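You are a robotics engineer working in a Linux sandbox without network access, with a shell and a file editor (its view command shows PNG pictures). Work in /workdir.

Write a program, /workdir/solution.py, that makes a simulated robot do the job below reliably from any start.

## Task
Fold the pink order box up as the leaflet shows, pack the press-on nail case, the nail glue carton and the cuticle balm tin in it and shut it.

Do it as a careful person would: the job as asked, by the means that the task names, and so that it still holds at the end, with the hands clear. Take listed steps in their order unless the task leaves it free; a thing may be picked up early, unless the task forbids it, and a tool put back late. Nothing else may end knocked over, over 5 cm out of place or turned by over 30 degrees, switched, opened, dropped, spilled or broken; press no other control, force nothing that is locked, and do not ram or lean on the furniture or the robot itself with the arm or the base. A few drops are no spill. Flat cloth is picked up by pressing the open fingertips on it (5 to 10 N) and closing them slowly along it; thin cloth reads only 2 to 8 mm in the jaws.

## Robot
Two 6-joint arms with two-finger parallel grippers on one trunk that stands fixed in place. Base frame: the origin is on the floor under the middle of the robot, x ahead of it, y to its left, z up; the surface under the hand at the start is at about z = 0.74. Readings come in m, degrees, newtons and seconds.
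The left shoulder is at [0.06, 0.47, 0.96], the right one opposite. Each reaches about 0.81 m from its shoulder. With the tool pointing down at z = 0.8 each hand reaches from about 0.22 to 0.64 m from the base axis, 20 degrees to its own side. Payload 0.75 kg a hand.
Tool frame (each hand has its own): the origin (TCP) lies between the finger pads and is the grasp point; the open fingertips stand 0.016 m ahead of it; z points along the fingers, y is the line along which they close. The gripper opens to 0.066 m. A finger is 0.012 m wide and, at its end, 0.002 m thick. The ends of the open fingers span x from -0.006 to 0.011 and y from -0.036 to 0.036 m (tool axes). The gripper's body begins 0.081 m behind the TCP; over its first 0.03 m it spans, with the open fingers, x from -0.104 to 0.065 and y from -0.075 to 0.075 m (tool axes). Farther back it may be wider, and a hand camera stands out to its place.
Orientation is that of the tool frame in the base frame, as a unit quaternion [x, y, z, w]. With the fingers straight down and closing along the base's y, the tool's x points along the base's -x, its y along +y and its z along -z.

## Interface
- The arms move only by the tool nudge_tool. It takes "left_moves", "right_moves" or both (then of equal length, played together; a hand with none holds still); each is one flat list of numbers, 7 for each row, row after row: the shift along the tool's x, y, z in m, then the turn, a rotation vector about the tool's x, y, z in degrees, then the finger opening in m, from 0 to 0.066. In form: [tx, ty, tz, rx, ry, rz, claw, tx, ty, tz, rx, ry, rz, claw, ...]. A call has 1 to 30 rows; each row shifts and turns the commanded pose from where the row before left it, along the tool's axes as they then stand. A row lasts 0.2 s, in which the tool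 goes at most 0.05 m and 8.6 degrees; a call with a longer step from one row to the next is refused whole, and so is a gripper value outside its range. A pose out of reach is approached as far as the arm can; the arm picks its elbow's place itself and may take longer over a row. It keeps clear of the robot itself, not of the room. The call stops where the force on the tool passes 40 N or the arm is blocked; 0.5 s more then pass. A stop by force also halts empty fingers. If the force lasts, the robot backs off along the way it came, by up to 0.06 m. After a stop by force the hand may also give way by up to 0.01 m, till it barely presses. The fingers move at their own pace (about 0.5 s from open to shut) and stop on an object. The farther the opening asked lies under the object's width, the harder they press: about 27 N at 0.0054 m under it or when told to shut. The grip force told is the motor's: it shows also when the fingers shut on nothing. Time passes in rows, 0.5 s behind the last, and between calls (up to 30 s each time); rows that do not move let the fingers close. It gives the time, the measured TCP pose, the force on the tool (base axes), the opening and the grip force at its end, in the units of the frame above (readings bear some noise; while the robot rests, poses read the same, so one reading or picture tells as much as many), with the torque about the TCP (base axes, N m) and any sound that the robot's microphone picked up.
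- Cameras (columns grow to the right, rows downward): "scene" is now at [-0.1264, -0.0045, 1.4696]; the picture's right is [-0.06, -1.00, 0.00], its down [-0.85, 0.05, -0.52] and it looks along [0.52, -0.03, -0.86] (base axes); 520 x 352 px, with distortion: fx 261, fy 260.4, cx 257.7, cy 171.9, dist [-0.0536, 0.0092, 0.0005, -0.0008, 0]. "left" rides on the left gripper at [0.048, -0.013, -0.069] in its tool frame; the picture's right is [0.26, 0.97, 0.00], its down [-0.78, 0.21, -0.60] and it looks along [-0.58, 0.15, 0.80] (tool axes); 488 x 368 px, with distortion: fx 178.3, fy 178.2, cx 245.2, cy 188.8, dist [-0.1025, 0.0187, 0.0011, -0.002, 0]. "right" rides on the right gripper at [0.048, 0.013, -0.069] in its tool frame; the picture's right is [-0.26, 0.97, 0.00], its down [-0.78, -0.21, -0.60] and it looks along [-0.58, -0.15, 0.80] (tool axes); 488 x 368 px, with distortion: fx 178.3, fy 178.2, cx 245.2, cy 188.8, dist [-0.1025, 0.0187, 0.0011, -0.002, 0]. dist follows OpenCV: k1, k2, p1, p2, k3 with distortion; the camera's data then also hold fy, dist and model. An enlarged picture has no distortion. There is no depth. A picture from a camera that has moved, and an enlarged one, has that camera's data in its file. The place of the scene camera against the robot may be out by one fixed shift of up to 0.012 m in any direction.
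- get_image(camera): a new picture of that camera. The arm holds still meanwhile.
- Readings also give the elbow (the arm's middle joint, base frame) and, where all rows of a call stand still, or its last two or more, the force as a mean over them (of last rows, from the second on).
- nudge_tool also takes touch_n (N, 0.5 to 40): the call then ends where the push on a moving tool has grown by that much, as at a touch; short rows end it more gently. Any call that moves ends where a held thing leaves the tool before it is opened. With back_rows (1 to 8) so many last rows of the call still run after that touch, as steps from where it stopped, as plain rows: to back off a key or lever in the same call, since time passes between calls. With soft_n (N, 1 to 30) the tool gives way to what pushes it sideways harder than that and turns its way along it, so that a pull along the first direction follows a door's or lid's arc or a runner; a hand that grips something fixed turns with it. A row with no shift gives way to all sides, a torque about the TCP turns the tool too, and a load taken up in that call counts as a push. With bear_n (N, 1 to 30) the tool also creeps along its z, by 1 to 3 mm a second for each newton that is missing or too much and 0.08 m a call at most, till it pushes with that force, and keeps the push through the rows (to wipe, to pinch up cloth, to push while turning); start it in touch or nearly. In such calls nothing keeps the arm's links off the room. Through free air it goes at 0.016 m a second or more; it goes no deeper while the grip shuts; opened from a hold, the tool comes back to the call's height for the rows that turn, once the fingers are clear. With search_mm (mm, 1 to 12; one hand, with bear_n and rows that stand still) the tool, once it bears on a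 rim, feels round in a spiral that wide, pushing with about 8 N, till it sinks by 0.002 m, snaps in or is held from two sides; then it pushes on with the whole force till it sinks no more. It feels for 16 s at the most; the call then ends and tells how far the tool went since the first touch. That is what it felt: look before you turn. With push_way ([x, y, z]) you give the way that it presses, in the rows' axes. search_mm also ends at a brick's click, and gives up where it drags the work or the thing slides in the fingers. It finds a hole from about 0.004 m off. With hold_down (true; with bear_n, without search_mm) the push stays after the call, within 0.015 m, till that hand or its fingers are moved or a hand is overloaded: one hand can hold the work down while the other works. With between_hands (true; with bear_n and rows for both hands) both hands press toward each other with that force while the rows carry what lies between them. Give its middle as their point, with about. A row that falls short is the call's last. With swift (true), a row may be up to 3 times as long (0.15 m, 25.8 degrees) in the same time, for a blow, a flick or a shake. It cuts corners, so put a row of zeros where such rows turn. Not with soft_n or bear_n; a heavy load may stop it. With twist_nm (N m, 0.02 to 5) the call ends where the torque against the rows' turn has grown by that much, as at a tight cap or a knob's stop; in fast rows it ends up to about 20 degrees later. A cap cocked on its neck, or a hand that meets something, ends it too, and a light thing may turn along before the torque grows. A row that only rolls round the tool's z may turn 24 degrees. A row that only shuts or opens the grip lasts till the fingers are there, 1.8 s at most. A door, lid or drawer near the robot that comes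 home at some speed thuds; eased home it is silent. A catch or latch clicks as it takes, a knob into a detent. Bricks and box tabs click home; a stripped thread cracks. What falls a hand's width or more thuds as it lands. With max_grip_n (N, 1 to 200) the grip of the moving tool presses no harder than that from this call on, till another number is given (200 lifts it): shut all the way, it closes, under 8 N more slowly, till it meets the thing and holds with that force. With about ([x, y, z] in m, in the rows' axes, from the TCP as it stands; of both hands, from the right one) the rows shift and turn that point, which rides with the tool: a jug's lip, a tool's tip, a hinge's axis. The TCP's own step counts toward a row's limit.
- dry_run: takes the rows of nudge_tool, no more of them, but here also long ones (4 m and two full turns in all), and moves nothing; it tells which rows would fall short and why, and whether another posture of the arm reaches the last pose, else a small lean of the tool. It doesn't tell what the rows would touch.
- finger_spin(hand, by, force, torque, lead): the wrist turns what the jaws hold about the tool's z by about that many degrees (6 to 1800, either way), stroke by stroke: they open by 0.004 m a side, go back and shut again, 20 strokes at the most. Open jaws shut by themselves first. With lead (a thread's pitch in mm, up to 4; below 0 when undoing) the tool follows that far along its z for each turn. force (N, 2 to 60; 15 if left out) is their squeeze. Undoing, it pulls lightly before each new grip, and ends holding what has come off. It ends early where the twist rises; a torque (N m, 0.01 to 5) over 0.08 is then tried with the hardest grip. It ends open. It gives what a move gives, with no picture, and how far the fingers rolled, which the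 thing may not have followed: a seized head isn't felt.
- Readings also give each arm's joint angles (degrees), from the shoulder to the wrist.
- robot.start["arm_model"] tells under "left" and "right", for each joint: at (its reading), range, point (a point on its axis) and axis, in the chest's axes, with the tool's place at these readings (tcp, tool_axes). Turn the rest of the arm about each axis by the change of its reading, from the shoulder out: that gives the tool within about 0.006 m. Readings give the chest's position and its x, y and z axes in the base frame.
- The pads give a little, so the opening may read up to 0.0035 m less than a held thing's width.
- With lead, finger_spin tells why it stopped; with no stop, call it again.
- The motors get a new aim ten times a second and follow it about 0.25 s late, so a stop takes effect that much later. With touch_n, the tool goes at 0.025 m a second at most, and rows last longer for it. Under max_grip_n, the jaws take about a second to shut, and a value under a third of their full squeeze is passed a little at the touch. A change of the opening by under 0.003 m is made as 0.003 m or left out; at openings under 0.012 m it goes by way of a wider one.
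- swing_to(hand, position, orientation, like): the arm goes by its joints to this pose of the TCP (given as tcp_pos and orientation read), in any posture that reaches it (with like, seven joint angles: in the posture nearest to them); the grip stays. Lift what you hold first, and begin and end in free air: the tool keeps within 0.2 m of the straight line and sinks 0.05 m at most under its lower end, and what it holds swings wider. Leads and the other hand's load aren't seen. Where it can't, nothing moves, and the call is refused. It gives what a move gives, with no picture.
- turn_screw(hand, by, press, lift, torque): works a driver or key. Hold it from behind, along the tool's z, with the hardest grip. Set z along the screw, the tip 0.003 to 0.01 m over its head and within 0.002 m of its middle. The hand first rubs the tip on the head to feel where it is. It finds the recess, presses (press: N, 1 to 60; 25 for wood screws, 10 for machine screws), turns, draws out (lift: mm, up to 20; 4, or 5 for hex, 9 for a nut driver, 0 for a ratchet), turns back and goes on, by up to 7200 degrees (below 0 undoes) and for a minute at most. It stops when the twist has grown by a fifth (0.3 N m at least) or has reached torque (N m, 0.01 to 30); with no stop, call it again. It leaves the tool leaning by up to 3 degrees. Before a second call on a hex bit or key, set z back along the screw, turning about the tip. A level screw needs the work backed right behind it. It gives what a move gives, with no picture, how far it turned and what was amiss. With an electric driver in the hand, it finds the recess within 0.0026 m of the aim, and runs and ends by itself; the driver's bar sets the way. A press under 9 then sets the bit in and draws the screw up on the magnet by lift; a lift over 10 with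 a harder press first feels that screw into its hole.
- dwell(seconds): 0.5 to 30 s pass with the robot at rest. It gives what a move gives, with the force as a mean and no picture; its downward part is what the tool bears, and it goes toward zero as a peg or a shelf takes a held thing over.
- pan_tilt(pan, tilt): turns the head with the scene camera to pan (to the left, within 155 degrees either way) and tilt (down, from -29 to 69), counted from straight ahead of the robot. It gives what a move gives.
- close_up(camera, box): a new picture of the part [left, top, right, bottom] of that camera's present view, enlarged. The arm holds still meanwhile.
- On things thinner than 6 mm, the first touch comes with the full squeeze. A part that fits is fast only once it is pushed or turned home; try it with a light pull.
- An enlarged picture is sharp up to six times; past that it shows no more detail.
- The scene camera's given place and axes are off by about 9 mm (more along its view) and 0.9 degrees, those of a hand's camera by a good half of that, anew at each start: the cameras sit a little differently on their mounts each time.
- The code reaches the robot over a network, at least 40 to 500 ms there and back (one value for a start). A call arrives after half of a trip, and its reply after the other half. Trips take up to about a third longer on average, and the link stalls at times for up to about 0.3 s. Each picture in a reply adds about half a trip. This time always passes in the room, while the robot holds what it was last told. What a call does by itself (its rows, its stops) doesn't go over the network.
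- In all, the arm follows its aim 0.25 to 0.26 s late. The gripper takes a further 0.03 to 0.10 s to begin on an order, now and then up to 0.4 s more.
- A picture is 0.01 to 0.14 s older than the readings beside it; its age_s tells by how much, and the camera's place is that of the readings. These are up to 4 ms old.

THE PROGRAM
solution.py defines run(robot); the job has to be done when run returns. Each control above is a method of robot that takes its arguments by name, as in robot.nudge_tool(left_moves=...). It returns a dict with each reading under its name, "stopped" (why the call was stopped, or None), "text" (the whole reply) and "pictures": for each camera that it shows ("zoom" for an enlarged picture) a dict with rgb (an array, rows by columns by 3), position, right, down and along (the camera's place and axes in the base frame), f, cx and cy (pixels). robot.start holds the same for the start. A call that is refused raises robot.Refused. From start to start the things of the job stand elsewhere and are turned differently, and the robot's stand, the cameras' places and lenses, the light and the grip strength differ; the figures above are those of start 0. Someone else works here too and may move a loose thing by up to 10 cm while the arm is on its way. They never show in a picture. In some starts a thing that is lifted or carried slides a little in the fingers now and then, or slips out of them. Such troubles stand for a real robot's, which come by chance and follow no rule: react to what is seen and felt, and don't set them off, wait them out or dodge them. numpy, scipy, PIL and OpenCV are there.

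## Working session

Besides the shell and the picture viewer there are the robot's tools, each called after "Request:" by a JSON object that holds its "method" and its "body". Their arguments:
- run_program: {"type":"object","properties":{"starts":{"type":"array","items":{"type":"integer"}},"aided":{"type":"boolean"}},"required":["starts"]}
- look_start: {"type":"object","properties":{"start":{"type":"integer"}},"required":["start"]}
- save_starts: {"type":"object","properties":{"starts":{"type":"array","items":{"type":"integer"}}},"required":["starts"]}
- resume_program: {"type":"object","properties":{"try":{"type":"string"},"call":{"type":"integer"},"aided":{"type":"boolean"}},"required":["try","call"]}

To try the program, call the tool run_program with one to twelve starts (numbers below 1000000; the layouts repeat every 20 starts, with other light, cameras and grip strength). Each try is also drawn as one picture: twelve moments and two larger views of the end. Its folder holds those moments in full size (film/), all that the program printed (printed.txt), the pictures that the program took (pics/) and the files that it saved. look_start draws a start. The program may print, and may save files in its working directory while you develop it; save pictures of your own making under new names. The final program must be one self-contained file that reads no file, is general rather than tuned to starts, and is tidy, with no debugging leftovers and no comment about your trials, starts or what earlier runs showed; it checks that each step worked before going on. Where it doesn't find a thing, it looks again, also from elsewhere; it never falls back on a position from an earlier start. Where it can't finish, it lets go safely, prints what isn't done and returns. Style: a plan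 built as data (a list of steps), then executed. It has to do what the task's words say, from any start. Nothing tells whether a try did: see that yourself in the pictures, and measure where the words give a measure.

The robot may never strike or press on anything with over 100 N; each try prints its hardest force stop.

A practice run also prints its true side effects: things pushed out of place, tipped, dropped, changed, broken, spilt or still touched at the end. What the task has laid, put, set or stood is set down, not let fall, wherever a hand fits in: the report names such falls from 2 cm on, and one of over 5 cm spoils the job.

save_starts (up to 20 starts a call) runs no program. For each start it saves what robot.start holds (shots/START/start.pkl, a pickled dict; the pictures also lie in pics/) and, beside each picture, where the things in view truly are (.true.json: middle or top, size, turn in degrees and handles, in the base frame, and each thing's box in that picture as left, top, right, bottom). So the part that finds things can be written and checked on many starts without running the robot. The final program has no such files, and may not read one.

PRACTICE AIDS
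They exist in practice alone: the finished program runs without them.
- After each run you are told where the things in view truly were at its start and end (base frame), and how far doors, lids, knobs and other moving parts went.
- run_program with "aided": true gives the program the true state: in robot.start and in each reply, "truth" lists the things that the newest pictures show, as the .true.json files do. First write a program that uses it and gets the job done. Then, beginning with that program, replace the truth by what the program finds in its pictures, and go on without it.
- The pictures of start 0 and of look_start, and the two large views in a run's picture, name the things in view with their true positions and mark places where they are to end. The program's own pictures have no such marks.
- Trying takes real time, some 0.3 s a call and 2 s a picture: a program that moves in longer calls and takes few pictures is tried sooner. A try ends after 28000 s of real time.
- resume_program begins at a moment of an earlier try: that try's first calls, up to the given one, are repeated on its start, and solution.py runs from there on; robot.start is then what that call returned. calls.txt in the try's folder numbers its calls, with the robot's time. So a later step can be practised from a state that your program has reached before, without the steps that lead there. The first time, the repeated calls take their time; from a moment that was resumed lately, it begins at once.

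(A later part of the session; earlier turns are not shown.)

```bash
cd /workdir && ls && wc -l src/*.py && cat src/80_job.py src/90_plan.py
```

```text
an1.py
an2.py
an3.py
an4.py
an5.py
an6.py
build.py
carve.py
dbg.py
dev
dg.py
e.py
e1.py
e_front.py
ed.py
geo.py
ld.py
lg.py
maps.py
mk.py
mont.py
o1.txt
o2.txt
pics
pnp.pkl
q.py
q2.py
rect.py
runs
shots
solution.py
src
start0
t.py
t1.py
t2.py
t3.py
top.py
tops.py
tp.py
util.py
v
x1.py
x2.py
x3.py
x4.py
x5.py
x6.py
x7.py
x8.py
xf.py
xw.py
   135 src/10_geometry.py
   185 src/20_arms.py
   109 src/30_box.py
   124 src/40_pictures.py
   106 src/45_room.py
   107 src/50_calibration.py
   159 src/55_tracking.py
    54 src/58_articles.py
   109 src/60_hands.py
   595 src/65_tasks.py
   189 src/70_planning.py
   257 src/80_job.py
    69 src/90_plan.py
  2198 total
# ---------------------------------------------------------------- the job

PARK = {"left": pose([300, 400, 1010], aim(0, 0)), "right": pose([290, -400, 1020], aim(0, 0))}


class Job:
    """What is known of the box and the things around it, and the means to look, to move and to do a task."""

    def __init__(self, robot):
        self.robot, self.rig, self.ground = robot, Rig(robot), Ground()
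        self.place, self.angles = None, dict.fromkeys(CREASES, 0.0)
        self.scene_fix, self.overview = np.zeros(6), None
        self.found, self.low_spots = {}, []
        self.overfolded, self.attempts, self.finished, self.busy = {}, Counter(), set(), []

    @property
    def box(self):
        return on_table(self.place)

    def contains(self, place):
        return np.all(np.abs(carry(inverse(self.box), np.r_[place[:2], 0])[:2]) < [SIDE_X, WALL_Y])

    def overfold(self, name, usual, wanted, most):
        """How far to bend a crease so that it springs back to the wanted angle."""
        if name not in self.overfolded or self.angles[name] < 60:
            return usual
        return min(most, self.overfolded[name] + (wanted - self.angles[name]) / 0.62)

    # ---- looking

    def scene(self, points=None):
        """A picture of the whole scene, or of the part around the points."""
        if points is None:
            reply = self.robot.get_image(camera="scene")
        else:
            uv, size = self.overview.project(points)[0], self.overview.size
            half = np.clip(np.max((np.ptp(uv, axis=0) + 22) / size), 1 / 6, 1) * size / 2
            middle = np.clip((uv.min(0) + uv.max(0)) / 2, half, size - half)
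            reply = self.robot.close_up(camera="scene", box=[int(round(v)) for v in (*middle - half, *middle + half)])
        picture = Picture(next(iter(reply["pictures"].values())))
        picture.camera = nudged(picture.given, self.scene_fix)
        return picture

    def hand_picture(self, arm):
        picture = Picture(self.robot.get_image(camera=arm.name)["pictures"][arm.name])
        picture.camera = arm.tool @ arm.mount
        return picture

    def observe(self, chains=(), trust=0.0, hidden=False, otherwise=None):
        """Measure the box's place and the angles of those creases anew; tells how far the box has moved.

        otherwise is a second guess at the angles. If the arms may be hiding the box, not seeing it changes nothing."""
        before, angles, points = self.box, self.angles, card_points(self.angles)

        def fit_near(place, guess):
            return BoxFit([self.scene(carry(on_table(place), np.vstack([points, card_points(guess)])))], place, guess).run(chains, trust)

        def best(*fits):
            return max(fits, key=lambda fit: fit.support)

        fit = fit_near(self.place, angles)
        if fit.support < 0.6 and otherwise:
            fit = best(fit, fit_near(self.place, otherwise))
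        if fit.support < 0.6:
            wide = BoxFit([self.scene()], self.place, angles).run(chains, trust, lost=True)
            fit = best(fit, fit_near(wide.place, angles))
        if fit.support < 0.45:
            if hidden:
                return 0.0
            raise Trouble("the box was not found again")
        sought = {name for chain in chains for name in chain}
        self.place = fit.place
        self.angles = {name: new if name in sought or abs(new - angles[name]) > 8 else angles[name] for name, new in fit.angles.items()}
        return np.linalg.norm(carry(self.box, points) - carry(before, points), axis=1).max()

    def locate(self, article, hidden=False):
        """Find an article where it was last seen, or else anywhere in view."""
        def near(place):
            picture = self.scene(carry(on_table(place), grid([-75, 75], [-75, 75], [10])))
            floor = CARD if self.contains(place) else BOARD_HEIGHT * stands_on_board(picture, place)
            found = match_article(picture, article, place, 24, floor, 1.0)
            return found if article.depth or found.score < 0.3 else face_article(picture, article, found)

        found = near(self.found[article.name].place) if article.name in self.found else Found(None, 0, 0)
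        if found.score < 0.55:
            rough = match_article(self.scene(), article, np.array([480.0, 0]), 480, BOARD_HEIGHT, 3.0)
            found = max(found, near(rough.place) if rough.score else found, key=lambda found: found.score)
        if found.score >= (0.45 if hidden else 0.3):
            self.found[article.name] = found
        elif not hidden:
            raise Trouble(f"the {article.name} was not found")
        return found

    def survey(self):
        self.overview = self.scene()
        for article in ARTICLES:
            rough = match_article(self.overview, article, np.array([480.0, 0]), 480, BOARD_HEIGHT, 3.0)
            if rough.score > 0.45 and not self.contains(rough.place):
                self.low_spots.append(rough.place[:2])
                self.found[article.name] = rough
        self.ground.survey(self.overview, self.place, self.angles, self.low_spots)

    def find_blank(self):
        for pan, tilt in ((0, 56), (35, 52), (-35, 52), (0, 40), (0, 56)):
            self.robot.pan_tilt(pan=pan, tilt=tilt)
            self.place, share = find_flat_blank(self.scene())
            if share > 0.5:
                return self.survey()
        raise Trouble("the flat box was not found")

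    def calibrate(self):
        """Find the blank and show it to both hands from several sides; tells whether all views agree."""
        for arm in self.rig.arms.values():
            self.park(arm)
        self.find_blank()
        scene, views = self.scene(carry(self.box, RIM_POINTS)), []
        rim = sight_rim(scene, self.place)
        for arm in self.rig.arms.values():
            lens = Picture(self.robot.start["pictures"][arm.name])
            for k, T in enumerate(survey_poses(arm, lens, self.box, self.ground)):
                self.hop(arm, T, (OPEN, 45.0)[k % 2])
                self.rig.dwell(1)
                picture = self.hand_picture(arm)
                views.append(HandView(arm, arm.q, arm.gap, picture, sight_rim(picture, self.place)))
            self.park(arm)
        views = [view for view in views if len(view.rim.points) > 25]
        if len(rim.points) < 60 or min(sum(view.arm is arm for view in views) for arm in self.rig.arms.values()) < 3:
            return False
        self.place, self.scene_fix, worst = calibrate(list(self.rig.arms.values()), self.place, scene, rim, views)
        self.low_spots = []
        self.survey()
        return worst < 0.7 and self.observe() < 4

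    # ---- moving

    def hop(self, arm, T, opening, load=()):
        """Through free air to a tool pose, in an arc that keeps clear of the box, the other arm and all else."""
        other = next(other for other in self.rig.arms.values() if other is not arm)
        card = np.zeros((0, 3)) if self.place is None else carry(self.box, card_points(self.angles))
        first, last, shares = arm.goal + arm.offset, arm.ik(T), steps(0, 1, 1 / 16)[:, None]
        home = arm.ik(PARK[arm.name]) - (first + last) / 2

        def arc(lift, retreat):
            detour = retreat * home * [1, 1, 1, 0, 0, 0] + lift * np.array([0, -1, 0, 0, 1, 0])
            return np.array([arm.fk(q) for q in first + shares * (last - first) + np.minimum(1, 2 - np.abs(4 * shares - 2)) * detour])

        def merit(bulge):
            tools = arc(*bulge)[1:-1]
            ends = carry(tools, np.vstack([[TIP - 35 * Y, TIP + 35 * Y], *load]))
            gaps = [hand_gap(tools, card, max(opening, arm.gap)), self.ground.hand_room(tools), self.ground.gap(ends).min(1),
                    np.linalg.norm(ends[:, :, None] - card[::2], axis=-1).min((1, 2), initial=99), ends[..., 2].min(1) - TABLE_Z - 20,
                    hand_gap(tools, carry(other.target, hand_points(other.gap)), OPEN) - 15,
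                    hand_gap(tools, other.forearm(other.target)) - 30, 30 + 5 * arm.slack(arm.joints_for(tools))]
            gaps = np.minimum(np.min(gaps, 0), 28)
            return gaps.min() + 0.5 * gaps.mean() - 0.25 * bulge[0] - 5 * bulge[1]

        tools = arc(*max(itertools.product((0, 4, 8, 14, 22), (0, 0.4, 0.8)), key=merit))
        self.rig.play({arm: self.rig.track(arm, [(T, opening, NONE) for T in tools[4::4]], 220, by_joints=True)}, rest=2)

    def park(self, arm):
        for _ in range(3):
            if self.attempt("going home", self.hop, arm, PARK[arm.name], OPEN):
                break
        self.rig.anchor(arm, PARK[arm.name])
        self.busy = [other for other in self.busy if other is not arm]

    def let_go(self, arm):
        T, opening = arm.tool, 0.0 if arm.gap < 0.8 else min(OPEN, arm.gap + 16)
        self.rig.play({arm: self.rig.track(arm, [(T, arm.opening, NONE), (T, opening, NONE)], 60)}, rest=3, max_grip_n=200)
        ways = [raised(T @ pose(-back * UP), up) for back, up in ((25, 45), (0, 60), (45, 0))]
        way = max(ways, key=lambda T: min(0, arm.slack(arm.joints_for(T)), self.ground.hand_room(T)))
        self.rig.play({arm: self.rig.track(arm, [(way, opening, NONE)], 60)})

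    def withdraw(self):
        """Let go of everything and bring the hands home, the last one in first."""
        for arm in self.busy[::-1]:
            self.attempt("letting go", self.let_go, arm)
            self.park(arm)

    @staticmethod
    def attempt(name, action, *arguments):
        try:
            action(*arguments)
        except Trouble as trouble:
            print(f"Trouble with {name}: {trouble}.")
            return False
        return True

    def arrive(self, hand, waypoint):
        """Come to a waypoint above the box, and see that the box is still where it was."""
        self.busy.append(hand.arm)
        hand.hop(waypoint)
        if self.observe(hidden=True) > 8:
            raise Trouble("the box has been moved")

    def transfer(self, transfer):
        hand, grip = Hand(self, transfer.arm, transfer.flip), transfer.grip
        self.arrive(hand, aside(grip, 55 * UP))
        hand.go(aside(grip, 10 * UP), settle=True)
        hand.go(grip, speed=30, rest=1)
        if not grip.push.any():
            hand.take(0.8, 12)
            grip = aside(grip, 2 * UP, opening=0.0)
        hand.go(grip, *(grip._replace(frame=inverse(self.box) @ box @ grip.frame) for box in on_table(transfer.route[1:])), rest=1)
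        self.place = transfer.route[-1]
        hand.go(aside(transfer.grip, NONE, opening=grip.opening), settle=not grip.push.any())
        self.rig.grip(hand.arm, transfer.grip.opening)
        hand.go(aside(transfer.grip, 55 * UP))
        self.park(hand.arm)

    def perform(self, task, choice):
        hand, way = Hand(self, choice.worker, choice.flip, choice.holder, task.hold_share), task.way(*choice.style)
        if choice.holder:
            holder = Hand(self, choice.holder)
            self.arrive(holder, aside(choice.hold, 60 * UP))
            holder.go(aside(choice.hold, 8 * UP), speed=100, settle=True)
            holder.hold(choice.hold, task.hold_force)
        self.arrive(hand, task.entry(*choice.style))
        task.perform(hand, *choice.style)
        hand.go(way[-1], speed=90)
        self.angles.update(task.outcome)
        self.park(hand.arm)
        if choice.holder:
            holder.go(choice.hold, aside(choice.hold, 60 * UP), speed=90)
            self.park(holder.arm)

    def advance(self, tasks):
        """Do the first task that can be done here; move the box beforehand where the hands would have too little room."""
        options = [Options(task) for task in tasks]
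        for wanted in (7, 2, 0, None):
            choices = [option.choose(self.place) for option in options]
            task, choice = max(zip(tasks, choices), key=lambda pair: min(pair[1].margin, 7))
            if wanted is None or choice.margin >= wanted:
                break
            self.survey()
            transfer = better_station(self, options, max(choice.margin + 3, 0))
            if not transfer:
                break
            self.attempt("moving the box", self.transfer, transfer)
            self.withdraw()
            self.observe()
        if choice.margin < -2:
            raise Trouble(f"there is no place where the hands could work on the {task.name}")
        smooth = self.attempt("the " + task.name, self.perform, task, choice)
        self.withdraw()
        (self.finished.add if smooth else self.finished.discard)(task.name)
        self.observe(task.chains, 4.0 * smooth, otherwise=task.angles if smooth else {**task.angles, **task.outcome})
        self.attempts.update([task.name, (task.name, choice.worker.name, (choice.style, choice.flip))])

    def complete(self, step):
        for _ in range(step.rounds):
            tasks = step.tasks(self)
            if not tasks:
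                return
            self.advance(tasks)
        if step.tasks(self):
            raise Trouble("too many attempts failed")
# ---------------------------------------------------------------- the plan

def sides_left(job):
    return [(RaiseSide if job.angles[side + " side"] > 8 else LiftSide)(job, side) for side in SIDES if job.angles[side + " side"] < 85]


def ears_left(job):
    return [TurnEar(job, side, end) for end in ("back", "front") for side in SIDES if abs(job.angles[f"{side} {end} ear"] - 90.5) > 7]


def front_left(job):
    if job.angles["front"] > 80 and job.angles["top"] + job.angles["inner"] > 160 and (job.rig.clicks or job.attempts["inner wall"] > 2):
        return []
    if job.attempts["front wall"] and job.angles["top"] + job.angles["inner"] > 42:
        return [BuildFront("inner wall", job)]
    return [LiftFront("front edge", job) if on_panel(job.angles, "inner", 0, INNER_EDGE_Y, 0)[2] < 9 else RaiseFront("front wall", job)]


def lid_left(job):
    if job.angles["back"] + job.angles["lid"] > 34:
        return [StandLid("back wall", job)] if job.angles["back"] < job.angles["lid"] + 8 else []
    return [LiftLid("lid's edge", job) if on_panel(job.angles, "flap", 0, EDGE_Y, 0)[2] < 9 else RaiseLid("open lid", job)]


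def wings_left(job):
    return [TurnWing(job, side) for side in SIDES if abs(job.angles[side + " wing"] - 92) > 8]


def flap_left(job):
    return [] if 45 < job.angles["flap"] < 68 and job.angles["lid"] < 29 else [BendFlap("flap", job)]


def articles_left(job):
    """The first article that has not been set down in its place."""
    for article in ARTICLES:
        spot = carry(inverse(job.box), np.r_[job.locate(article).place[:2], 0])
        if np.linalg.norm(spot[:2] - article.slot[:2]) > 14 or (article.name not in job.finished and job.attempts[article.name] < 3):
            return [Pack(job, article)]
    return []


def shutting_left(job):
    turn = job.angles["back"] + job.angles["lid"]
    if turn > 160:
        return [] if turn > 176 or (turn > 172 and job.attempts["lid ajar"] > 2) else [PressLid("lid ajar", job)]
    return flap_left(job) or [ShutLid("lid", job)]


Step = namedtuple("Step", "goal tasks rounds")
PLAN = [Step("stand both sides up", sides_left, 14),
        Step("turn the four ears in", ears_left, 10),
        Step("raise the front wall and lock the inner wall", front_left, 9),
        Step("raise the back wall and the lid", lid_left, 8),
        Step("fold the lid's wings in", wings_left, 6),
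        Step("fold the lid's flap in", flap_left, 4),
        Step("pack the three articles", articles_left, 10),
        Step("shut the lid", shutting_left, 7)]


def run(robot):
    job, left = Job(robot), list(PLAN)
    try:
        if not any(job.calibrate() for _ in range(3)):
            raise Trouble("the arms could not be calibrated")
        while left:
            job.complete(left[0])
            print(f"Done: {left.pop(0).goal}.")
    except Trouble as trouble:
        print(f"Stopped: {trouble}. Not done: {'; '.join(step.goal for step in left)}.")
```

```bash
cd /workdir && cat src/65_tasks.py
```

```text
# ---------------------------------------------------------------- tasks

PITCHES = (0, 8, -8, 16, -16, 24, -24)
SPINS = np.array([pose(R=rot_z(spin)) for spin in range(0, 360, 30)])


def holds_on_flat(spots):
    """Frames for shut fingers that press on flat card, as an array [spot and lean, spin]."""
    leans = [(0, 0)] + [(heading, lean) for lean in (14, 24, 32, 39) for heading in range(0, 360, 24)]
    return np.array([pose([*spot, CARD], aim(*lean)) for spot in spots for lean in leans])[:, None] @ SPINS


def holds_on_front_wall():
    """Frames for shut fingers that press on the finished front wall from in front, their tips lying along it."""
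    frames = [by_rear_finger(np.array([x, -63.0, 49.0]), aim(heading, lean, spin - heading + 90), 0).frame
              for x in (-30, 0, 30) for lean in (32, 38, 45) for heading in range(30, 151, 15)
              for spin in (-135, -112, -90, -68, -45, 45, 68, 90, 112, 135)]
    return np.reshape(frames, (-1, 10, 4, 4))


class Task:
    """One piece of work. Each of its styles is a tuple of arguments for way and perform, led by a pitch or tilt.

    way lists the key waypoints, from the first in free air to the last. chains names the creases that may change,
    and outcome the angles that they should have afterwards. By the allowance the hands may come nearer than usual
    to the card and to each other."""

    styles, holds, hold_force, chains, outcome = [(pitch,) for pitch in PITCHES], None, 0.0, (), {}
    among_walls, allowance, hold_share = False, 0.0, 0.5

    def __init__(self, name, job):
        self.name, self.job, self.angles = name, job, dict(job.angles)

    def way(self, *style):
        raise NotImplementedError

    def fetch(self, *style):
        """Waypoints in the robot's axes that come before the way."""
        return []

    def entry(self, *style):
        return self.way(*style)[0]

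    def perform(self, hand, *style):
        raise NotImplementedError


class Hinge:
    """A panel that starts out flat, seen in the plane across its crease. The rear finger works on it from outside."""

    STIFFNESS = 4.0  # N mm a degree

    def __init__(self, name, at, heading, length, pitch):
        self.name, self.heading, self.length, self.pitch = name, heading, length, pitch
        self.out, self.at = rot_z(heading)[:, 0], np.array([*at, CARD / 2])

    def along(self, angle):
        return self.out * cos(angle) + UP * sin(angle)

    def resistance(self, angle, lever):
        return self.STIFFNESS * min(angle, 8.4 + 0.4 * angle) / lever * self.along(angle + 90)

    def beside(self):
        """The finger just above the table, outside the edge."""
        return by_rear_finger(self.at + (self.length + 7) * self.out + 1.2 * UP, jaws(self.heading + 180, 2.4, self.pitch), OPEN)

    def on_edge(self, angle, squeeze):
        point = self.at + (self.length + 0.6) * self.along(angle) - 1.2 * self.along(angle + 90)
        push = self.resistance(angle, self.length) - squeeze * self.along(0.7 * angle)
        return by_rear_finger(point, jaws(self.heading + 180, np.interp(angle, [20, 45], [5, 9]), self.pitch), 58.0, push)

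    def behind(self, angle, overlap=10.0):
        """The finger outside the panel, reaching that far below its edge."""
        roll = np.interp(angle, [20, 70], [2.4, 10])
        lean = min(roll + 5.7, 90 - angle)
        edge = self.at + self.length * self.along(angle) - 2 * self.along(angle + 90)
        point = edge - min(overlap, (edge[2] - 1.5) / max(cos(lean), 0.1)) * self.along(90 - lean)
        push = self.resistance(angle, self.length - np.interp(angle, [60, 85], [0, overlap]))
        return by_rear_finger(point, jaws(self.heading + 180, roll, self.pitch), np.interp(angle, [45, 90], [58, 36]),
                              push - np.interp(angle, [30, 60], [4, 1]) * self.along(angle), {self.name: angle})


def side_hinge(side, pitch, y=0.0):
    return Hinge(side + " side", (SIDES[side] * SIDE_X, y), 90 - 90 * SIDES[side], WALL, pitch)


class LiftEdge(Task):
    """Press on a flat panel's cut edge and raise it by friction, until its crease leaves room for a finger under it.

    The very end of a finger slips easily. So the edge is first taken up a little and let go: it stays a millimetre
    above the table, and then bears on the finger's pad. The hold lies in line with the push, or the box would turn."""

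    hold_force, TOP, STEP, SQUEEZE, chains_if_raised = 16.0, 45, 7.0, 7.0, ()

    def at(self, angle, squeeze, *style):
        """The rear finger on the edge."""
        raise NotImplementedError

    def outward(self, *style):
        return -unit(self.at(0, 0, *style).frame[:3, 1] * [1, 1, 0])

    def way(self, *style):
        out = self.outward(*style)
        beside = aside(self.at(0, 0, *style), 3 * out, opening=OPEN)
        return [aside(beside, 65 * UP), beside, aside(self.at(self.TOP, 0, *style), -16 * out), aside(beside, 75 * UP)]

    @staticmethod
    def touch(hand, flat, out, gap):
        """Land that far beside the edge and close in on it; tells how far from its expected place it was felt."""
        hand.go(aside(flat, gap * out, opening=OPEN, push=-11 * UP), speed=30, rest=2)
        hand.go(flat._replace(push=-3 * UP), speed=30, rest=2)
        hand.go(flat._replace(push=-3 * UP - 6 * out), speed=30, rest=3)
        return -np.clip(hand.miss(flat) @ out, -5, 5) * out - np.clip(hand.miss(flat)[2], -4, 4) * UP

    @staticmethod
    def loosen(hand, flat, out):
        """Tip the hand about its front finger until the rear one has taken the edge up, and let go gently."""
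        low, pivot = hand.rear_tip[2], carry(flat.frame, flat.opening / 2 * Y)
        for roll in steps(2.5, 9, 1):
            tipped = flat._replace(frame=about(pivot - 2 * UP, np.cross(out, UP), roll) @ raised(flat.frame, -2))
            hand.go(tipped._replace(push=-5 * UP - 6 * out), speed=30, rest=1)
            if hand.rear_tip[2] > low + 1.7:
                break
        hand.go(tipped._replace(push=-5 * UP - out), tipped._replace(opening=OPEN, push=-3 * UP), speed=30, rest=2)

    def perform(self, hand, *style):
        out, flat = self.outward(*style), self.at(0, 0, *style)
        hand.go(aside(self.way(*style)[1], 8 * UP), settle=True)
        flat = aside(flat, self.touch(hand, flat, out, 3))
        self.loosen(hand, flat, out)
        shift = flat.frame[:3, 3] + self.touch(hand, flat, out, 0) - self.at(0, 0, *style).frame[:3, 3]

        def at(angle, squeeze):
            waypoint = self.at(angle, squeeze, *style)
            return aside(waypoint, shift, push=waypoint.push)

        if hand.lift(at, self.TOP, self.STEP, self.SQUEEZE):
            hand.rig.dwell(3)
            hand.go(at(0.8 * self.TOP, 2))
            self.chains = self.chains_if_raised
        hand.go(aside(at(0.55 * self.TOP, 0), 4 * out, opening=OPEN))


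class LiftSide(LiftEdge):
    def __init__(self, job, side):
        super().__init__(side + " side's edge", job)
        self.side, self.outcome, self.chains = side, {side + " side": 17.0}, [{side + " side": (0, 40)}]
        self.holds = holds_on_flat(np.outer([15, -10, -35, -55], [SIDES[side], 0]))

    def at(self, angle, squeeze, pitch):
        return side_hinge(self.side, pitch).on_edge(angle, squeeze)


class RaiseSide(Task):
    """Push a side well past upright, so that it springs back to upright."""

    styles = [(pitch, y) for pitch in PITCHES for y in (-35, 0, 35)]
    holds, hold_force = holds_on_flat(grid([-30, 0, 30], [-48, -24, 24, 48])), 17.0

    def __init__(self, job, side):
        super().__init__(side + " side", job)
        self.side, ears = side, (side + " front ear", side + " back ear")
        self.chains = [{self.name: (0, 110), ears[0]: (-50, 10)}, {ears[1]: (-50, 10)}]
        self.outcome = {self.name: 89.0, **dict.fromkeys(ears, -16.0)}
        self.top = job.overfold(self.name, 150, 90, 160)

    def way(self, *style):
        hinge, first = side_hinge(self.side, *style), self.angles[self.name]
        start = hinge.beside() if first < 30 else aside(hinge.behind(first - 16), NONE)
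        sweep = [hinge.behind(angle) for angle in np.linspace(max(first, 40), self.top, 4)]
        return [aside(start, 65 * UP), start, *sweep, aside(hinge.behind(72), 55 * UP, angles=self.outcome)]

    def perform(self, hand, *style):
        hinge = side_hinge(self.side, *style)
        hand.go(self.way(*style)[1], settle=True)
        hand.follow([hinge.behind(angle) for angle in steps(self.angles[self.name], self.top, 10)])
        self.job.overfolded[self.name] = self.top
        hand.rig.dwell(30)
        hand.go(*(aside(hinge.behind(angle), NONE, opening=36.0) for angle in steps(self.top - 10, 72, 10)))


class Twist(Task):
    """Pinch a small panel, turn it well past square, and bring it back to square."""

    def __init__(self, name, job, point, top, wait, posture):
        super().__init__(name, job)
        self.point, self.wait, self.posture = point, wait, posture
        self.top = 90 if self.angles[name] > 90 else job.overfold(name, top, 91, 166)
        self.outcome = {name: 90.0, **posture}

    def heading(self, tilt):
        raise NotImplementedError

    def at(self, angle, tilt, opening=0.0, back=0.0):
        return pinch({**self.angles, **self.posture, self.name: angle}, self.name, self.point, self.heading(tilt), opening, back)

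    def start(self, tilt, back=0.0):
        return pinch(self.angles, self.name, self.point, self.heading(tilt), 28.0, back)

    def way(self, tilt):
        turn = [self.at(angle, tilt) for angle in np.linspace(self.angles[self.name], self.top, 7)]
        return [self.start(tilt, 45), *turn, self.at(90, tilt, 20.0, 45)]

    def perform(self, hand, tilt):
        hand.go(self.start(tilt, 20), settle=True)
        hand.go(self.start(tilt), rest=1)
        hand.take(0.8, 7)
        hand.go(*(self.at(angle, tilt) for angle in steps(self.angles[self.name], self.top, 5.5)), rest=1)
        hand.keep(0.5)
        self.job.overfolded[self.name] = self.top
        hand.rig.dwell(self.wait)
        hand.go(*(self.at(angle, tilt) for angle in steps(self.top, 90, 5.5)), rest=1)
        hand.rig.grip(hand.arm, 20)


class TurnEar(Twist):
    styles = [(0,)]
    holds, hold_force = holds_on_flat(np.vstack([grid([-50, 0, 50], [-145, -35, 35, 150]), [(0, -95), (0, 95)]])), 12.0

    def __init__(self, job, side, end):
        self.sign, wall = SIDES[side], side + " side"
        point = (self.sign * (SIDE_X + 33), (EAR_Y + 40) * (1 if end == "back" else -1))
        super().__init__(f"{side} {end} ear", job, point, 157, 10, {wall: min(job.angles[wall], 89.0)})
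        self.chains = [{wall: (75, 100), self.name: (-50, 125)}]

    def heading(self, tilt):
        return 90 + 90 * self.sign


class TurnWing(Twist):
    styles, allowance = [(27,), (33,)], 15.0
    holds, hold_force = holds_on_flat(grid([-40, 0, 40], [-25, 0, 20])), 12.0

    def __init__(self, job, side):
        self.sign = SIDES[side]
        super().__init__(side + " wing", job, (self.sign * (WING_X + 31), 206), 153, 30, {})
        self.chains = [LID_CHAIN, {self.name: (-20, 125)}]

    def heading(self, tilt):
        return -90 - self.sign * tilt


LID_CHAIN = {"back": (-3, 95), "lid": (-3, 100)}


def front_rows(rows, pitch):
    """Waypoints from rows of the rear fingertip's y and z, the roll, the opening and the push along y and z."""
    return [by_rear_finger(np.array([0, y, z]), jaws(90, roll, pitch), opening, np.array([0, *(push or (0, 0))], float))
            for y, z, roll, opening, *push in rows]


class LiftFront(LiftEdge):
    holds, TOP, STEP, SQUEEZE = holds_on_flat(grid([-10, 0, 10], [-10, 10, 30])), 38, 3.5, 6.0
    chains, outcome = [{"front": (0, 40), "top": (0, 50)}], {"front": 9.0, "top": 5.0, "inner": 3.0}

    def at(self, angle, squeeze, pitch):
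        return Hinge("front", (0, -WALL_Y), -90, -WALL_Y - INNER_EDGE_Y, pitch).on_edge(angle, squeeze)


class RaiseFront(Task):
    """Push the front wall up from under the inner wall's edge, and go on to crease the wall top.

    Of its two creases only the weaker would give, so the finger works close beside the one that is wanted."""

    holds, hold_force, ROLL, LEVER = holds_on_flat(grid([-20, 0, 20], [0, 20, 34])), 17.0, 30.0, 9.0
    chains, outcome = [{"front": (10, 92), "top": (0, 100)}], {"front": 51.0, "top": 60.0, "inner": 3.0}

    def under(self, front, pitch, load=1.0):
        shape = {"front": front, "top": self.angles["top"] + 4 * load, "inner": self.angles["inner"] + 3 * load}
        slope, edge = sum(shape.values()), on_panel(shape, "inner", 0, INNER_EDGE_Y - 0.5, 0)
        lean, room = min(self.ROLL + 5.7, 90 - slope), on_panel(self.angles, "inner", 0, INNER_EDGE_Y, 0)[2] - 2.5
        overlap = np.interp(slope, [58, 85], [min(room / cos(self.ROLL + 5.7), 30), INNER_Y - INNER_EDGE_Y - self.LEVER])
        point, arm = edge + overlap * np.array([0, sin(lean), -cos(lean)]), edge - [0, -WALL_Y, CARD / 2]
        return by_rear_finger(point, jaws(90, self.ROLL, pitch), 60.0, 1.6 * load * unit(np.cross(arm, X)), shape)

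    def over(self, top, pitch):
        shape = {"front": 90.5, "top": top, "inner": self.angles["inner"] + 8}
        _, inward, normal = panel_poses(shape)["inner"][:3, :3].T
        push = np.interp(top - self.angles["top"], [4, 16], [0.25, 1]) * (8 * normal - 2 * inward)
        return by_rear_finger(on_panel(shape, "inner", 0, INNER_Y - self.LEVER, -0.5), jaws(90, self.ROLL, pitch), 60.0, push, shape)

    def way(self, pitch):
        start = aside(self.under(self.angles["front"], pitch, 0), [0, -10, 1], angles={})
        rise = [self.under(front, pitch) for front in np.linspace(self.angles["front"], 90, 4)[1:]]
        return [aside(start, [0, -16, 60]), start, *rise, self.over(100, pitch), aside(self.over(20, pitch), [0, -45, 45], angles=self.outcome)]

    def perform(self, hand, pitch):
        first = self.angles["front"]
        hand.go(aside(self.way(pitch)[1], -10 * Y), self.way(pitch)[1], settle=True)
        hand.follow([self.under(first, pitch, 0), *(self.under(front, pitch) for front in steps(first + 4, 86, 7))], most=5)
        hand.rig.settle(hand.arm)
        hand.follow([self.over(top, pitch) for top in steps(self.angles["top"] + 4, 110, 12)], most=6)
        hand.rig.dwell(20)
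        hand.go(*(aside(self.over(top, pitch), NONE) for top in (80, 55)), aside(self.over(20, pitch), [0, -20, 10]), speed=40)


class BuildFront(Task):
    """Raise the front wall, roll the inner wall over the ears, pinch it at its foot and press its tabs home."""

    ROLL = [(-68.1, 43, 43, 43, 5, -1), (-68.1, 32, 32, 42, 5, -4), (-68.1, 27, 19, 42, 5, -5), (-68.1, 24, 8, 40, 5, -5),
            (-68.1, 20, 2, 34, 3, -4), (-68.1, 14.5, 0, 26, 2, -4)]
    DIVE = [(-68.1, 9, 0, 28, 2, -7), (-68.1, 4, 0, 31, 2, -7)]

    holds, hold_force, allowance = holds_on_flat(grid([-20, 0, 20], [20, 27, 34])), 15.0, 6.0
    chains = [{"front": (0, 92), "top": (35, 100), "inner": (0, 110)}]
    outcome = {"front": 89.5, "top": 92.0, "inner": 87.0, **{name: 90.0 for name in CREASES if "side" in name or "front ear" in name}}

    def rise(self, pitch):
        """From free air until the front wall is up, with the front finger above the inner wall's edge."""
        turn = np.linspace(min(self.angles["front"], 80) - 22, 90, 7)
        rows = [(*on_panel({"front": front}, "front", 0, -108, 0)[1:], np.interp(front, [30, 70], [32, 43]), OPEN,
                 *np.interp(front, [50, 90], [0, 5]) * np.array([sin(front), cos(front) - 0.15])) for front in turn]
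        return front_rows([(rows[0][0] - 10, z, 32, OPEN) for z in (85, 50)] + rows, pitch)

    def way(self, pitch):
        roll = front_rows(self.ROLL[::3] + self.DIVE[1:], pitch)
        return [*self.rise(pitch)[::2], *roll, aside(roll[-1], 80 * UP, angles=self.outcome)]

    def perform(self, hand, pitch):
        rise = self.rise(pitch)
        hand.go(*rise[:3], settle=True)
        hand.go(*rise[3:], speed=40, rest=2)
        hand.go(*front_rows(self.ROLL[:1], pitch), rest=2)
        hand.go(*front_rows(self.ROLL[1:], pitch), speed=30)
        self.press(hand, pitch, self.pinch_foot(hand, pitch))
        if hand.rig.clicks:
            self.chains = []

    def pinch_foot(self, hand, pitch):
        """Bring the tabs over their slots; tells where the wall's outer face was felt."""
        for _ in range(4):
            hand.go(*front_rows(self.DIVE, pitch), speed=30, rest=2)
            hand.go(*front_rows([(-68.1, 4, 0, opening, 0, -2) for opening in (26, 21, 17, 13)], pitch), speed=12, rest=2)
            hand.rig.grip(hand.arm, 0, max_grip_n=16)
            if hand.rig.grip(hand.arm, 0, max_grip_n=200) < 10:
                face = hand.rear_tip[1]
                hand.go(*front_rows([(face - 1, 5, 0, 18)], pitch), rest=5)
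                if hand.arm.squeeze < 2:
                    return face
        raise Trouble("the inner wall did not stay down")

    @staticmethod
    def press(hand, pitch, face):
        hand.go(*front_rows([(face - 5, 12, 0, 20), (face - 5, 68, 0, 20)], pitch))
        for inward in (5.5, 7.5):
            on_top = front_rows([(face + inward, 50, 0, 0)], pitch)[0]
            hand.go(aside(on_top, 16 * UP), rest=3)
            hand.go(aside(on_top, 9 * UP), settle=True)
            for force in (5, 11, 17):
                hand.go(on_top._replace(push=-force * UP), speed=30, rest=3)
            hand.go(on_top, aside(on_top, 20 * UP))
            if hand.rig.clicks:
                break


def lid_shape(turn, rest):
    """How back wall, lid and flap share a turn of the flap's edge, starting from their angles at rest."""
    shares = {"back": 0.535, "lid": 0.385, "flap": 0.08}
    first = sum(rest[name] for name in shares)
    return {name: share * turn + np.clip(1 - (turn - first) / 70, 0, 1) * (rest[name] - share * first) for name, share in shares.items()}


class LiftLid(LiftEdge):
    styles, TOP, STEP, SQUEEZE = [(pitch, x) for pitch in PITCHES for x in (-35, 0, 35)], 44, 4.0, 4.5
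    holds, outcome = holds_on_flat(grid([-15, 15], [-20, 10, 40])), {"back": 2.0, "lid": 7.0}
    chains = chains_if_raised = [LID_CHAIN, {"flap": (-5, 30)}]

    def at(self, turn, squeeze, pitch, x):
        shape = lid_shape(turn, dict.fromkeys(self.angles, 0.0))
        edge = on_panel(shape, "flap", x, EDGE_Y + 0.6, 0.3)
        chord = unit(edge - [x, WALL_Y, CARD / 2])
        return by_rear_finger(edge, jaws(-90, 5, pitch), 58.0, min(0.02 * turn, 0.5) * np.cross(X, chord) - squeeze * chord, shape)


class RaiseLid(Task):
    """Push the lid over the box from under the flap's edge, until it stays up by itself."""

    styles = LiftLid.styles
    holds, hold_force = holds_on_front_wall(), 9.0
    chains, outcome, TOP = LiftLid.chains, {"back": 26.0, "lid": 26.0, "flap": 1.0}, 126

    def at(self, turn, pitch, x):
        shape = lid_shape(turn, self.angles)
        edge = on_panel(shape, "flap", x, EDGE_Y + 0.6, 0.3)
        chord, roll = unit(edge - [x, WALL_Y, CARD / 2]), np.interp(turn, [15, 70], [26, 2.4])
        lean = min(roll + 5.7, 90 - turn)
        point = edge - min(24, (edge[2] - 2.5) / max(cos(lean), 0.1)) * np.array([0, sin(lean), cos(lean)])
        push = np.interp(turn, [0, 140], [0.3, 1.3]) * np.cross(X, chord) - np.interp(turn, [60, 80], [1.2, 0]) * chord
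        return by_rear_finger(point, jaws(-90, roll, pitch), 62.0, push, shape)

    def way(self, *style):
        first = sum(self.angles[name] for name in self.outcome)
        sweep = [self.at(turn, *style) for turn in np.linspace(first, self.TOP, 6)]
        return [aside(sweep[0], [0, 25, 60]), aside(sweep[0], [0, 14, 2]), *sweep[1:],
                aside(self.at(42, *style), [0, 24, 55], angles=self.outcome)]

    def perform(self, hand, *style):
        first = sum(self.angles[name] for name in self.outcome)
        hand.go(self.way(*style)[1], settle=True)
        hand.go(self.at(first, *style), speed=30, rest=1)
        hand.go(*(self.at(turn, *style) for turn in steps(first, self.TOP, 4)))
        hand.rig.dwell(20)
        hand.go(*(aside(self.at(turn, *style), NONE) for turn in steps(self.TOP - 8, 42, 9)), aside(self.at(42, *style), 20 * Y), speed=90)


class StandLid(Task):
    """Pinch the flap, pull the lid's crease straight and draw the back wall upright.

    Only if the back wall leads will the wings pass over the ears when the lid is shut."""

    styles, chains, outcome = LiftLid.styles, LiftLid.chains, {"back": 44.0, "lid": 17.0}
    holds, hold_force, PULL = holds_on_flat(grid([-40, 0, 40], [5, 25, 42])), 15.0, 5.0

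    def course(self):
        """The stages, each with the angles of back wall, lid and flap and the seconds to stay there."""
        flap = self.angles["flap"]
        return [(self.angles["back"], 8, flap, 8), (86, 17, flap, 25), (46, 14, flap, 1)]

    def at(self, shape, pull, pitch, x, opening=0.0, back=0.0):
        angles = {**self.angles, **dict(zip(("back", "lid", "flap"), shape))}
        grip = pinch(angles, "flap", (x, FLAP_Y + 22), pitch - 90, opening, back)
        return grip._replace(push=pull * panel_poses(angles)["lid"][:3, 1])

    def stages(self, step, *style):
        shapes = np.array([[self.angles[name] for name in ("back", "lid", "flap")]] + [stage[:3] for stage in self.course()])
        return [[self.at(first + t * (last - first), self.PULL, *style) for t in steps(0, 1, step)[1:]] for first, last in zip(shapes, shapes[1:])]

    def way(self, *style):
        first, last = [self.angles[name] for name in ("back", "lid", "flap")], self.course()[-1]
        return [self.at(first, 0, *style, 30.0, 50), self.at(first, 0, *style, 30.0), *sum(self.stages(0.34, *style), []),
                self.at(last, 0, *style, 30.0, 45)]

    def perform(self, hand, *style):
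        hand.go(self.way(*style)[1], settle=True)
        hand.take(0.8, 7)
        for waypoints, (*_, wait) in zip(self.stages(0.2, *style), self.course()):
            hand.go(*waypoints, rest=1)
            hand.keep(0.5)
            hand.rig.dwell(wait)
        hand.go(aside(waypoints[-1], NONE), rest=1)
        hand.rig.grip(hand.arm, 30)


class BendFlap(StandLid):
    """Crease the flap only so far that it will spring against the front wall and keep the lid shut."""

    chains, outcome, PULL = [LID_CHAIN, {"flap": (-5, 110)}], {"back": 38.0, "lid": 15.0, "flap": 56.0}, 4.0

    def course(self):
        wanted = self.outcome["flap"]
        return [(32, 8, 105, 3) if self.angles["flap"] < wanted - 6 else (36, 8, wanted - 4, 8), (42, 12, wanted, 1)]


class Pack(Task):
    """Take an article by its long sides and set it down in its place on the floor of the box."""

    among_walls, GRIP, CARRY_Z = True, 8.0, 66.0

    def __init__(self, job, article):
        super().__init__(article.name, job)
        self.article, self.found = article, job.found[article.name]
        turns = range(0, 180, 30) if article.length == article.width else [0]
        self.styles = [(pitch, turn, end) for pitch in (0, 12, -12, 22, -22, 30, -30) for turn in turns for end in (0, 180)]

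    def grasp(self, place, floor, pitch, play):
        R = jaws(place[2] + 90, 0, pitch)
        return Waypoint(pose([*place[:2], floor + 4 + 5 * abs(sin(pitch))] + 4 * R[:, 2] * [1, 1, 0], R), min(OPEN, self.article.width + play))

    def fetch(self, pitch, turn, end):
        grasp = self.grasp(self.found.place + [0, 0, turn], TABLE_Z + self.found.floor, pitch, 22)
        return [aside(grasp, (self.CARRY_Z - self.found.floor) * UP), grasp]

    def way(self, pitch, turn, end):
        put = self.grasp(np.add(self.article.slot, [0, 0, end]), CARD, pitch, 8)
        return [aside(put, self.CARRY_Z * UP), put, aside(put, self.CARRY_Z * UP)]

    def pick_up(self, *style):
        return [w._replace(frame=inverse(self.job.box) @ w.frame) for w in self.fetch(*style)]

    def entry(self, *style):
        return self.pick_up(*style)[0]

    def bring(self, hand, above, put):
        """Up from where the hand is, over, and down until the article stands."""
        here, least = inverse(self.job.box) @ hand.arm.target @ inverse(FLIPS[hand.flip]), hand.arm.gap - 5
        hand.go(Waypoint(raised(here, above.frame[2, 3] - here[2, 3]), 0.0), speed=80)
        hand.keep(least)
        hand.hop(above._replace(opening=0.0), grid([-0.5, 0.5], [-0.5, 0.5], [1]) * [self.article.length, self.article.width, 22])
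        hand.rig.settle(hand.arm)
        hand.keep(least)
        hand.go(aside(put, 8 * UP, opening=0.0), speed=50, settle=True)
        hand.go(aside(put, -1 * UP, opening=0.0, push=-1.5 * UP), speed=20, rest=2)
        hand.keep(least)
        if hand.miss(put)[2] < -10:
            raise Trouble("something is in the way")
        hand.go(aside(put, -1 * UP), rest=4)
        hand.rig.grip(hand.arm, put.opening, max_grip_n=200)

    def perform(self, hand, *style):
        over, grasp = self.pick_up(*style)
        now = self.job.locate(self.article, hidden=True)
        if now.score > 0.45 and np.linalg.norm(now.place[:2] - self.found.place[:2]) > 6:
            raise Trouble("it has been moved")
        hand.go(aside(grasp, 22 * UP), settle=True)
        hand.go(grasp, speed=40, rest=1, settle=True)
        hand.take(12, self.article.width + 6, self.GRIP)
        try:
            self.bring(hand, *self.way(*style)[:2])
        except Trouble:
            if hand.arm.gap > 12:
                self.bring(hand, over, grasp)
            raise


class ShutLid(Task):
    """Push the lid over with the rear finger, bend the flap in with the front one, and ease the lid home."""

    TUCK = [(149, 58), (151, 66), (152, 75), (153, 85), (154, 95), (155, 105), (157, 110), (159, 112), (162, 112), (165.5, 111)]
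    LOWER = [(167, -8, 0.5), (169, 0, 0.5), (172, 6, 0.5), (175, 10, 0.5)]
    styles, allowance = [(pitch, x) for pitch in PITCHES[:5] for x in (-25, 0, 25)], 8.0
    holds, hold_force, hold_share = RaiseLid.holds, 13.0, 0.1
    chains, outcome = [LID_CHAIN, {"flap": (-20, 110)}], {"back": 89.0, "lid": 90.0, "flap": 89.0}

    @staticmethod
    def shape(turn, flap):
        back = np.interp(turn, [0, 110, 130, 145, 180], [0, 70, 82, 87, 88])
        return {"back": back, "lid": turn - back, "flap": flap}

    def over(self, turn, pitch, x):
        """The front finger rises early, to pass over the flap's edge."""
        shape, roll = self.shape(turn, self.angles["flap"]), np.interp(turn, [20, 40, 70, 92, 124, 138, 147], [30, 14, 2.4, 2.4, 26, 30, 22])
        lean = min(roll + 5.7, 90 - turn)
        edge = on_panel(shape, "lid", x, FLAP_Y + 0.5, -0.5)
        point = edge - min(np.interp(turn, [124, 144], [24, 50]), edge[2] - 3) * np.array([0, sin(lean), cos(lean)])
        return by_rear_finger(point, jaws(-90, roll, pitch), OPEN, np.interp(turn, [60, 140], [0, 1]) * panel_poses(shape)["lid"][:3, 2], shape)

    def tuck(self, turn, flap, pitch, x):
        shape = self.shape(turn, flap)
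        on_lid = on_panel(shape, "lid", x, FLAP_Y - 49.5, -0.5)
        span = on_panel(shape, "flap", x, FLAP_Y + 27, -0.5) - on_lid
        R = jaws(-90, heading_of([-span[1], span[2]]), pitch)
        return by_rear_finger(on_lid, R, min(OPEN, np.linalg.norm(span) - 1.2), 0.074 * max(flap - 58, 0) * Y, shape)

    def lower(self, turn, roll, force, pitch, x):
        shape = self.shape(turn, 95)
        return by_rear_finger(on_panel(shape, "lid", x, FLAP_Y - 49.5, -0.5), jaws(-90, roll, pitch), 60.0, -force * UP, shape)

    def way(self, *style):
        first = min(self.angles["back"] + self.angles["lid"], 120)
        start, end = self.over(first, *style), self.lower(180, 10, 0, *style)
        rise = [self.over(turn, *style) for turn in np.linspace(first, 147, 8)[1:]]
        return [aside(start, [0, 20, 70], angles={}), aside(start, 16 * Y, angles={}), *rise,
                *(self.tuck(*row, *style) for row in self.TUCK[::3]), end, aside(end, 45 * UP)]

    @staticmethod
    def ease(hand, waypoints, each):
        for first in range(0, len(waypoints), each):
            *_, last = part = waypoints[first:first + each]
            hand.go(*part, speed=40, rest=1)
            if hand.miss(last) @ panel_poses(last.angles)["lid"][:3, 2] > 9:
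                raise Trouble("it jams")

    def press_home(self, hand, turn, *style):
        for force in steps(-0.5, 7, 0.75):
            home = self.lower(turn, 10, force, *style)
            self.ease(hand, [home], 1)
            if hand.miss(home)[2] > -0.8:
                break
        hand.rig.dwell(30)

    def perform(self, hand, *style):
        first = min(self.angles["back"] + self.angles["lid"], 120)
        hand.go(self.way(*style)[1], settle=True)
        self.ease(hand, [self.over(turn, *style) for turn in steps(first, 147, 4)], 3)
        tucks = [self.tuck(*row, *style) for row in self.TUCK]
        self.ease(hand, tucks, 2)
        hand.go(aside(tucks[-1], -3 * Y, opening=tucks[-1].opening + 6, push=-UP), speed=30)
        self.ease(hand, [self.lower(*row, *style) for row in self.LOWER], 1)
        self.press_home(hand, 179, *style)


class PressLid(ShutLid):
    """Press down a lid that stands ajar with its flap inside."""

    holds = None

    def way(self, *style):
        end = self.lower(180, 10, 0, *style)
        return [aside(end, 70 * UP, angles={}), end, aside(end, 45 * UP)]

    def perform(self, hand, *style):
        first = self.angles["back"] + self.angles["lid"]
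        hand.go(self.lower(first - 8, 10, 0, *style), settle=True)
        self.ease(hand, [self.lower(turn, 10, 0.5, *style) for turn in steps(first - 4, 176, 4)], 1)
        self.press_home(hand, 180 + min(self.job.attempts[self.name], 2), *style)
```

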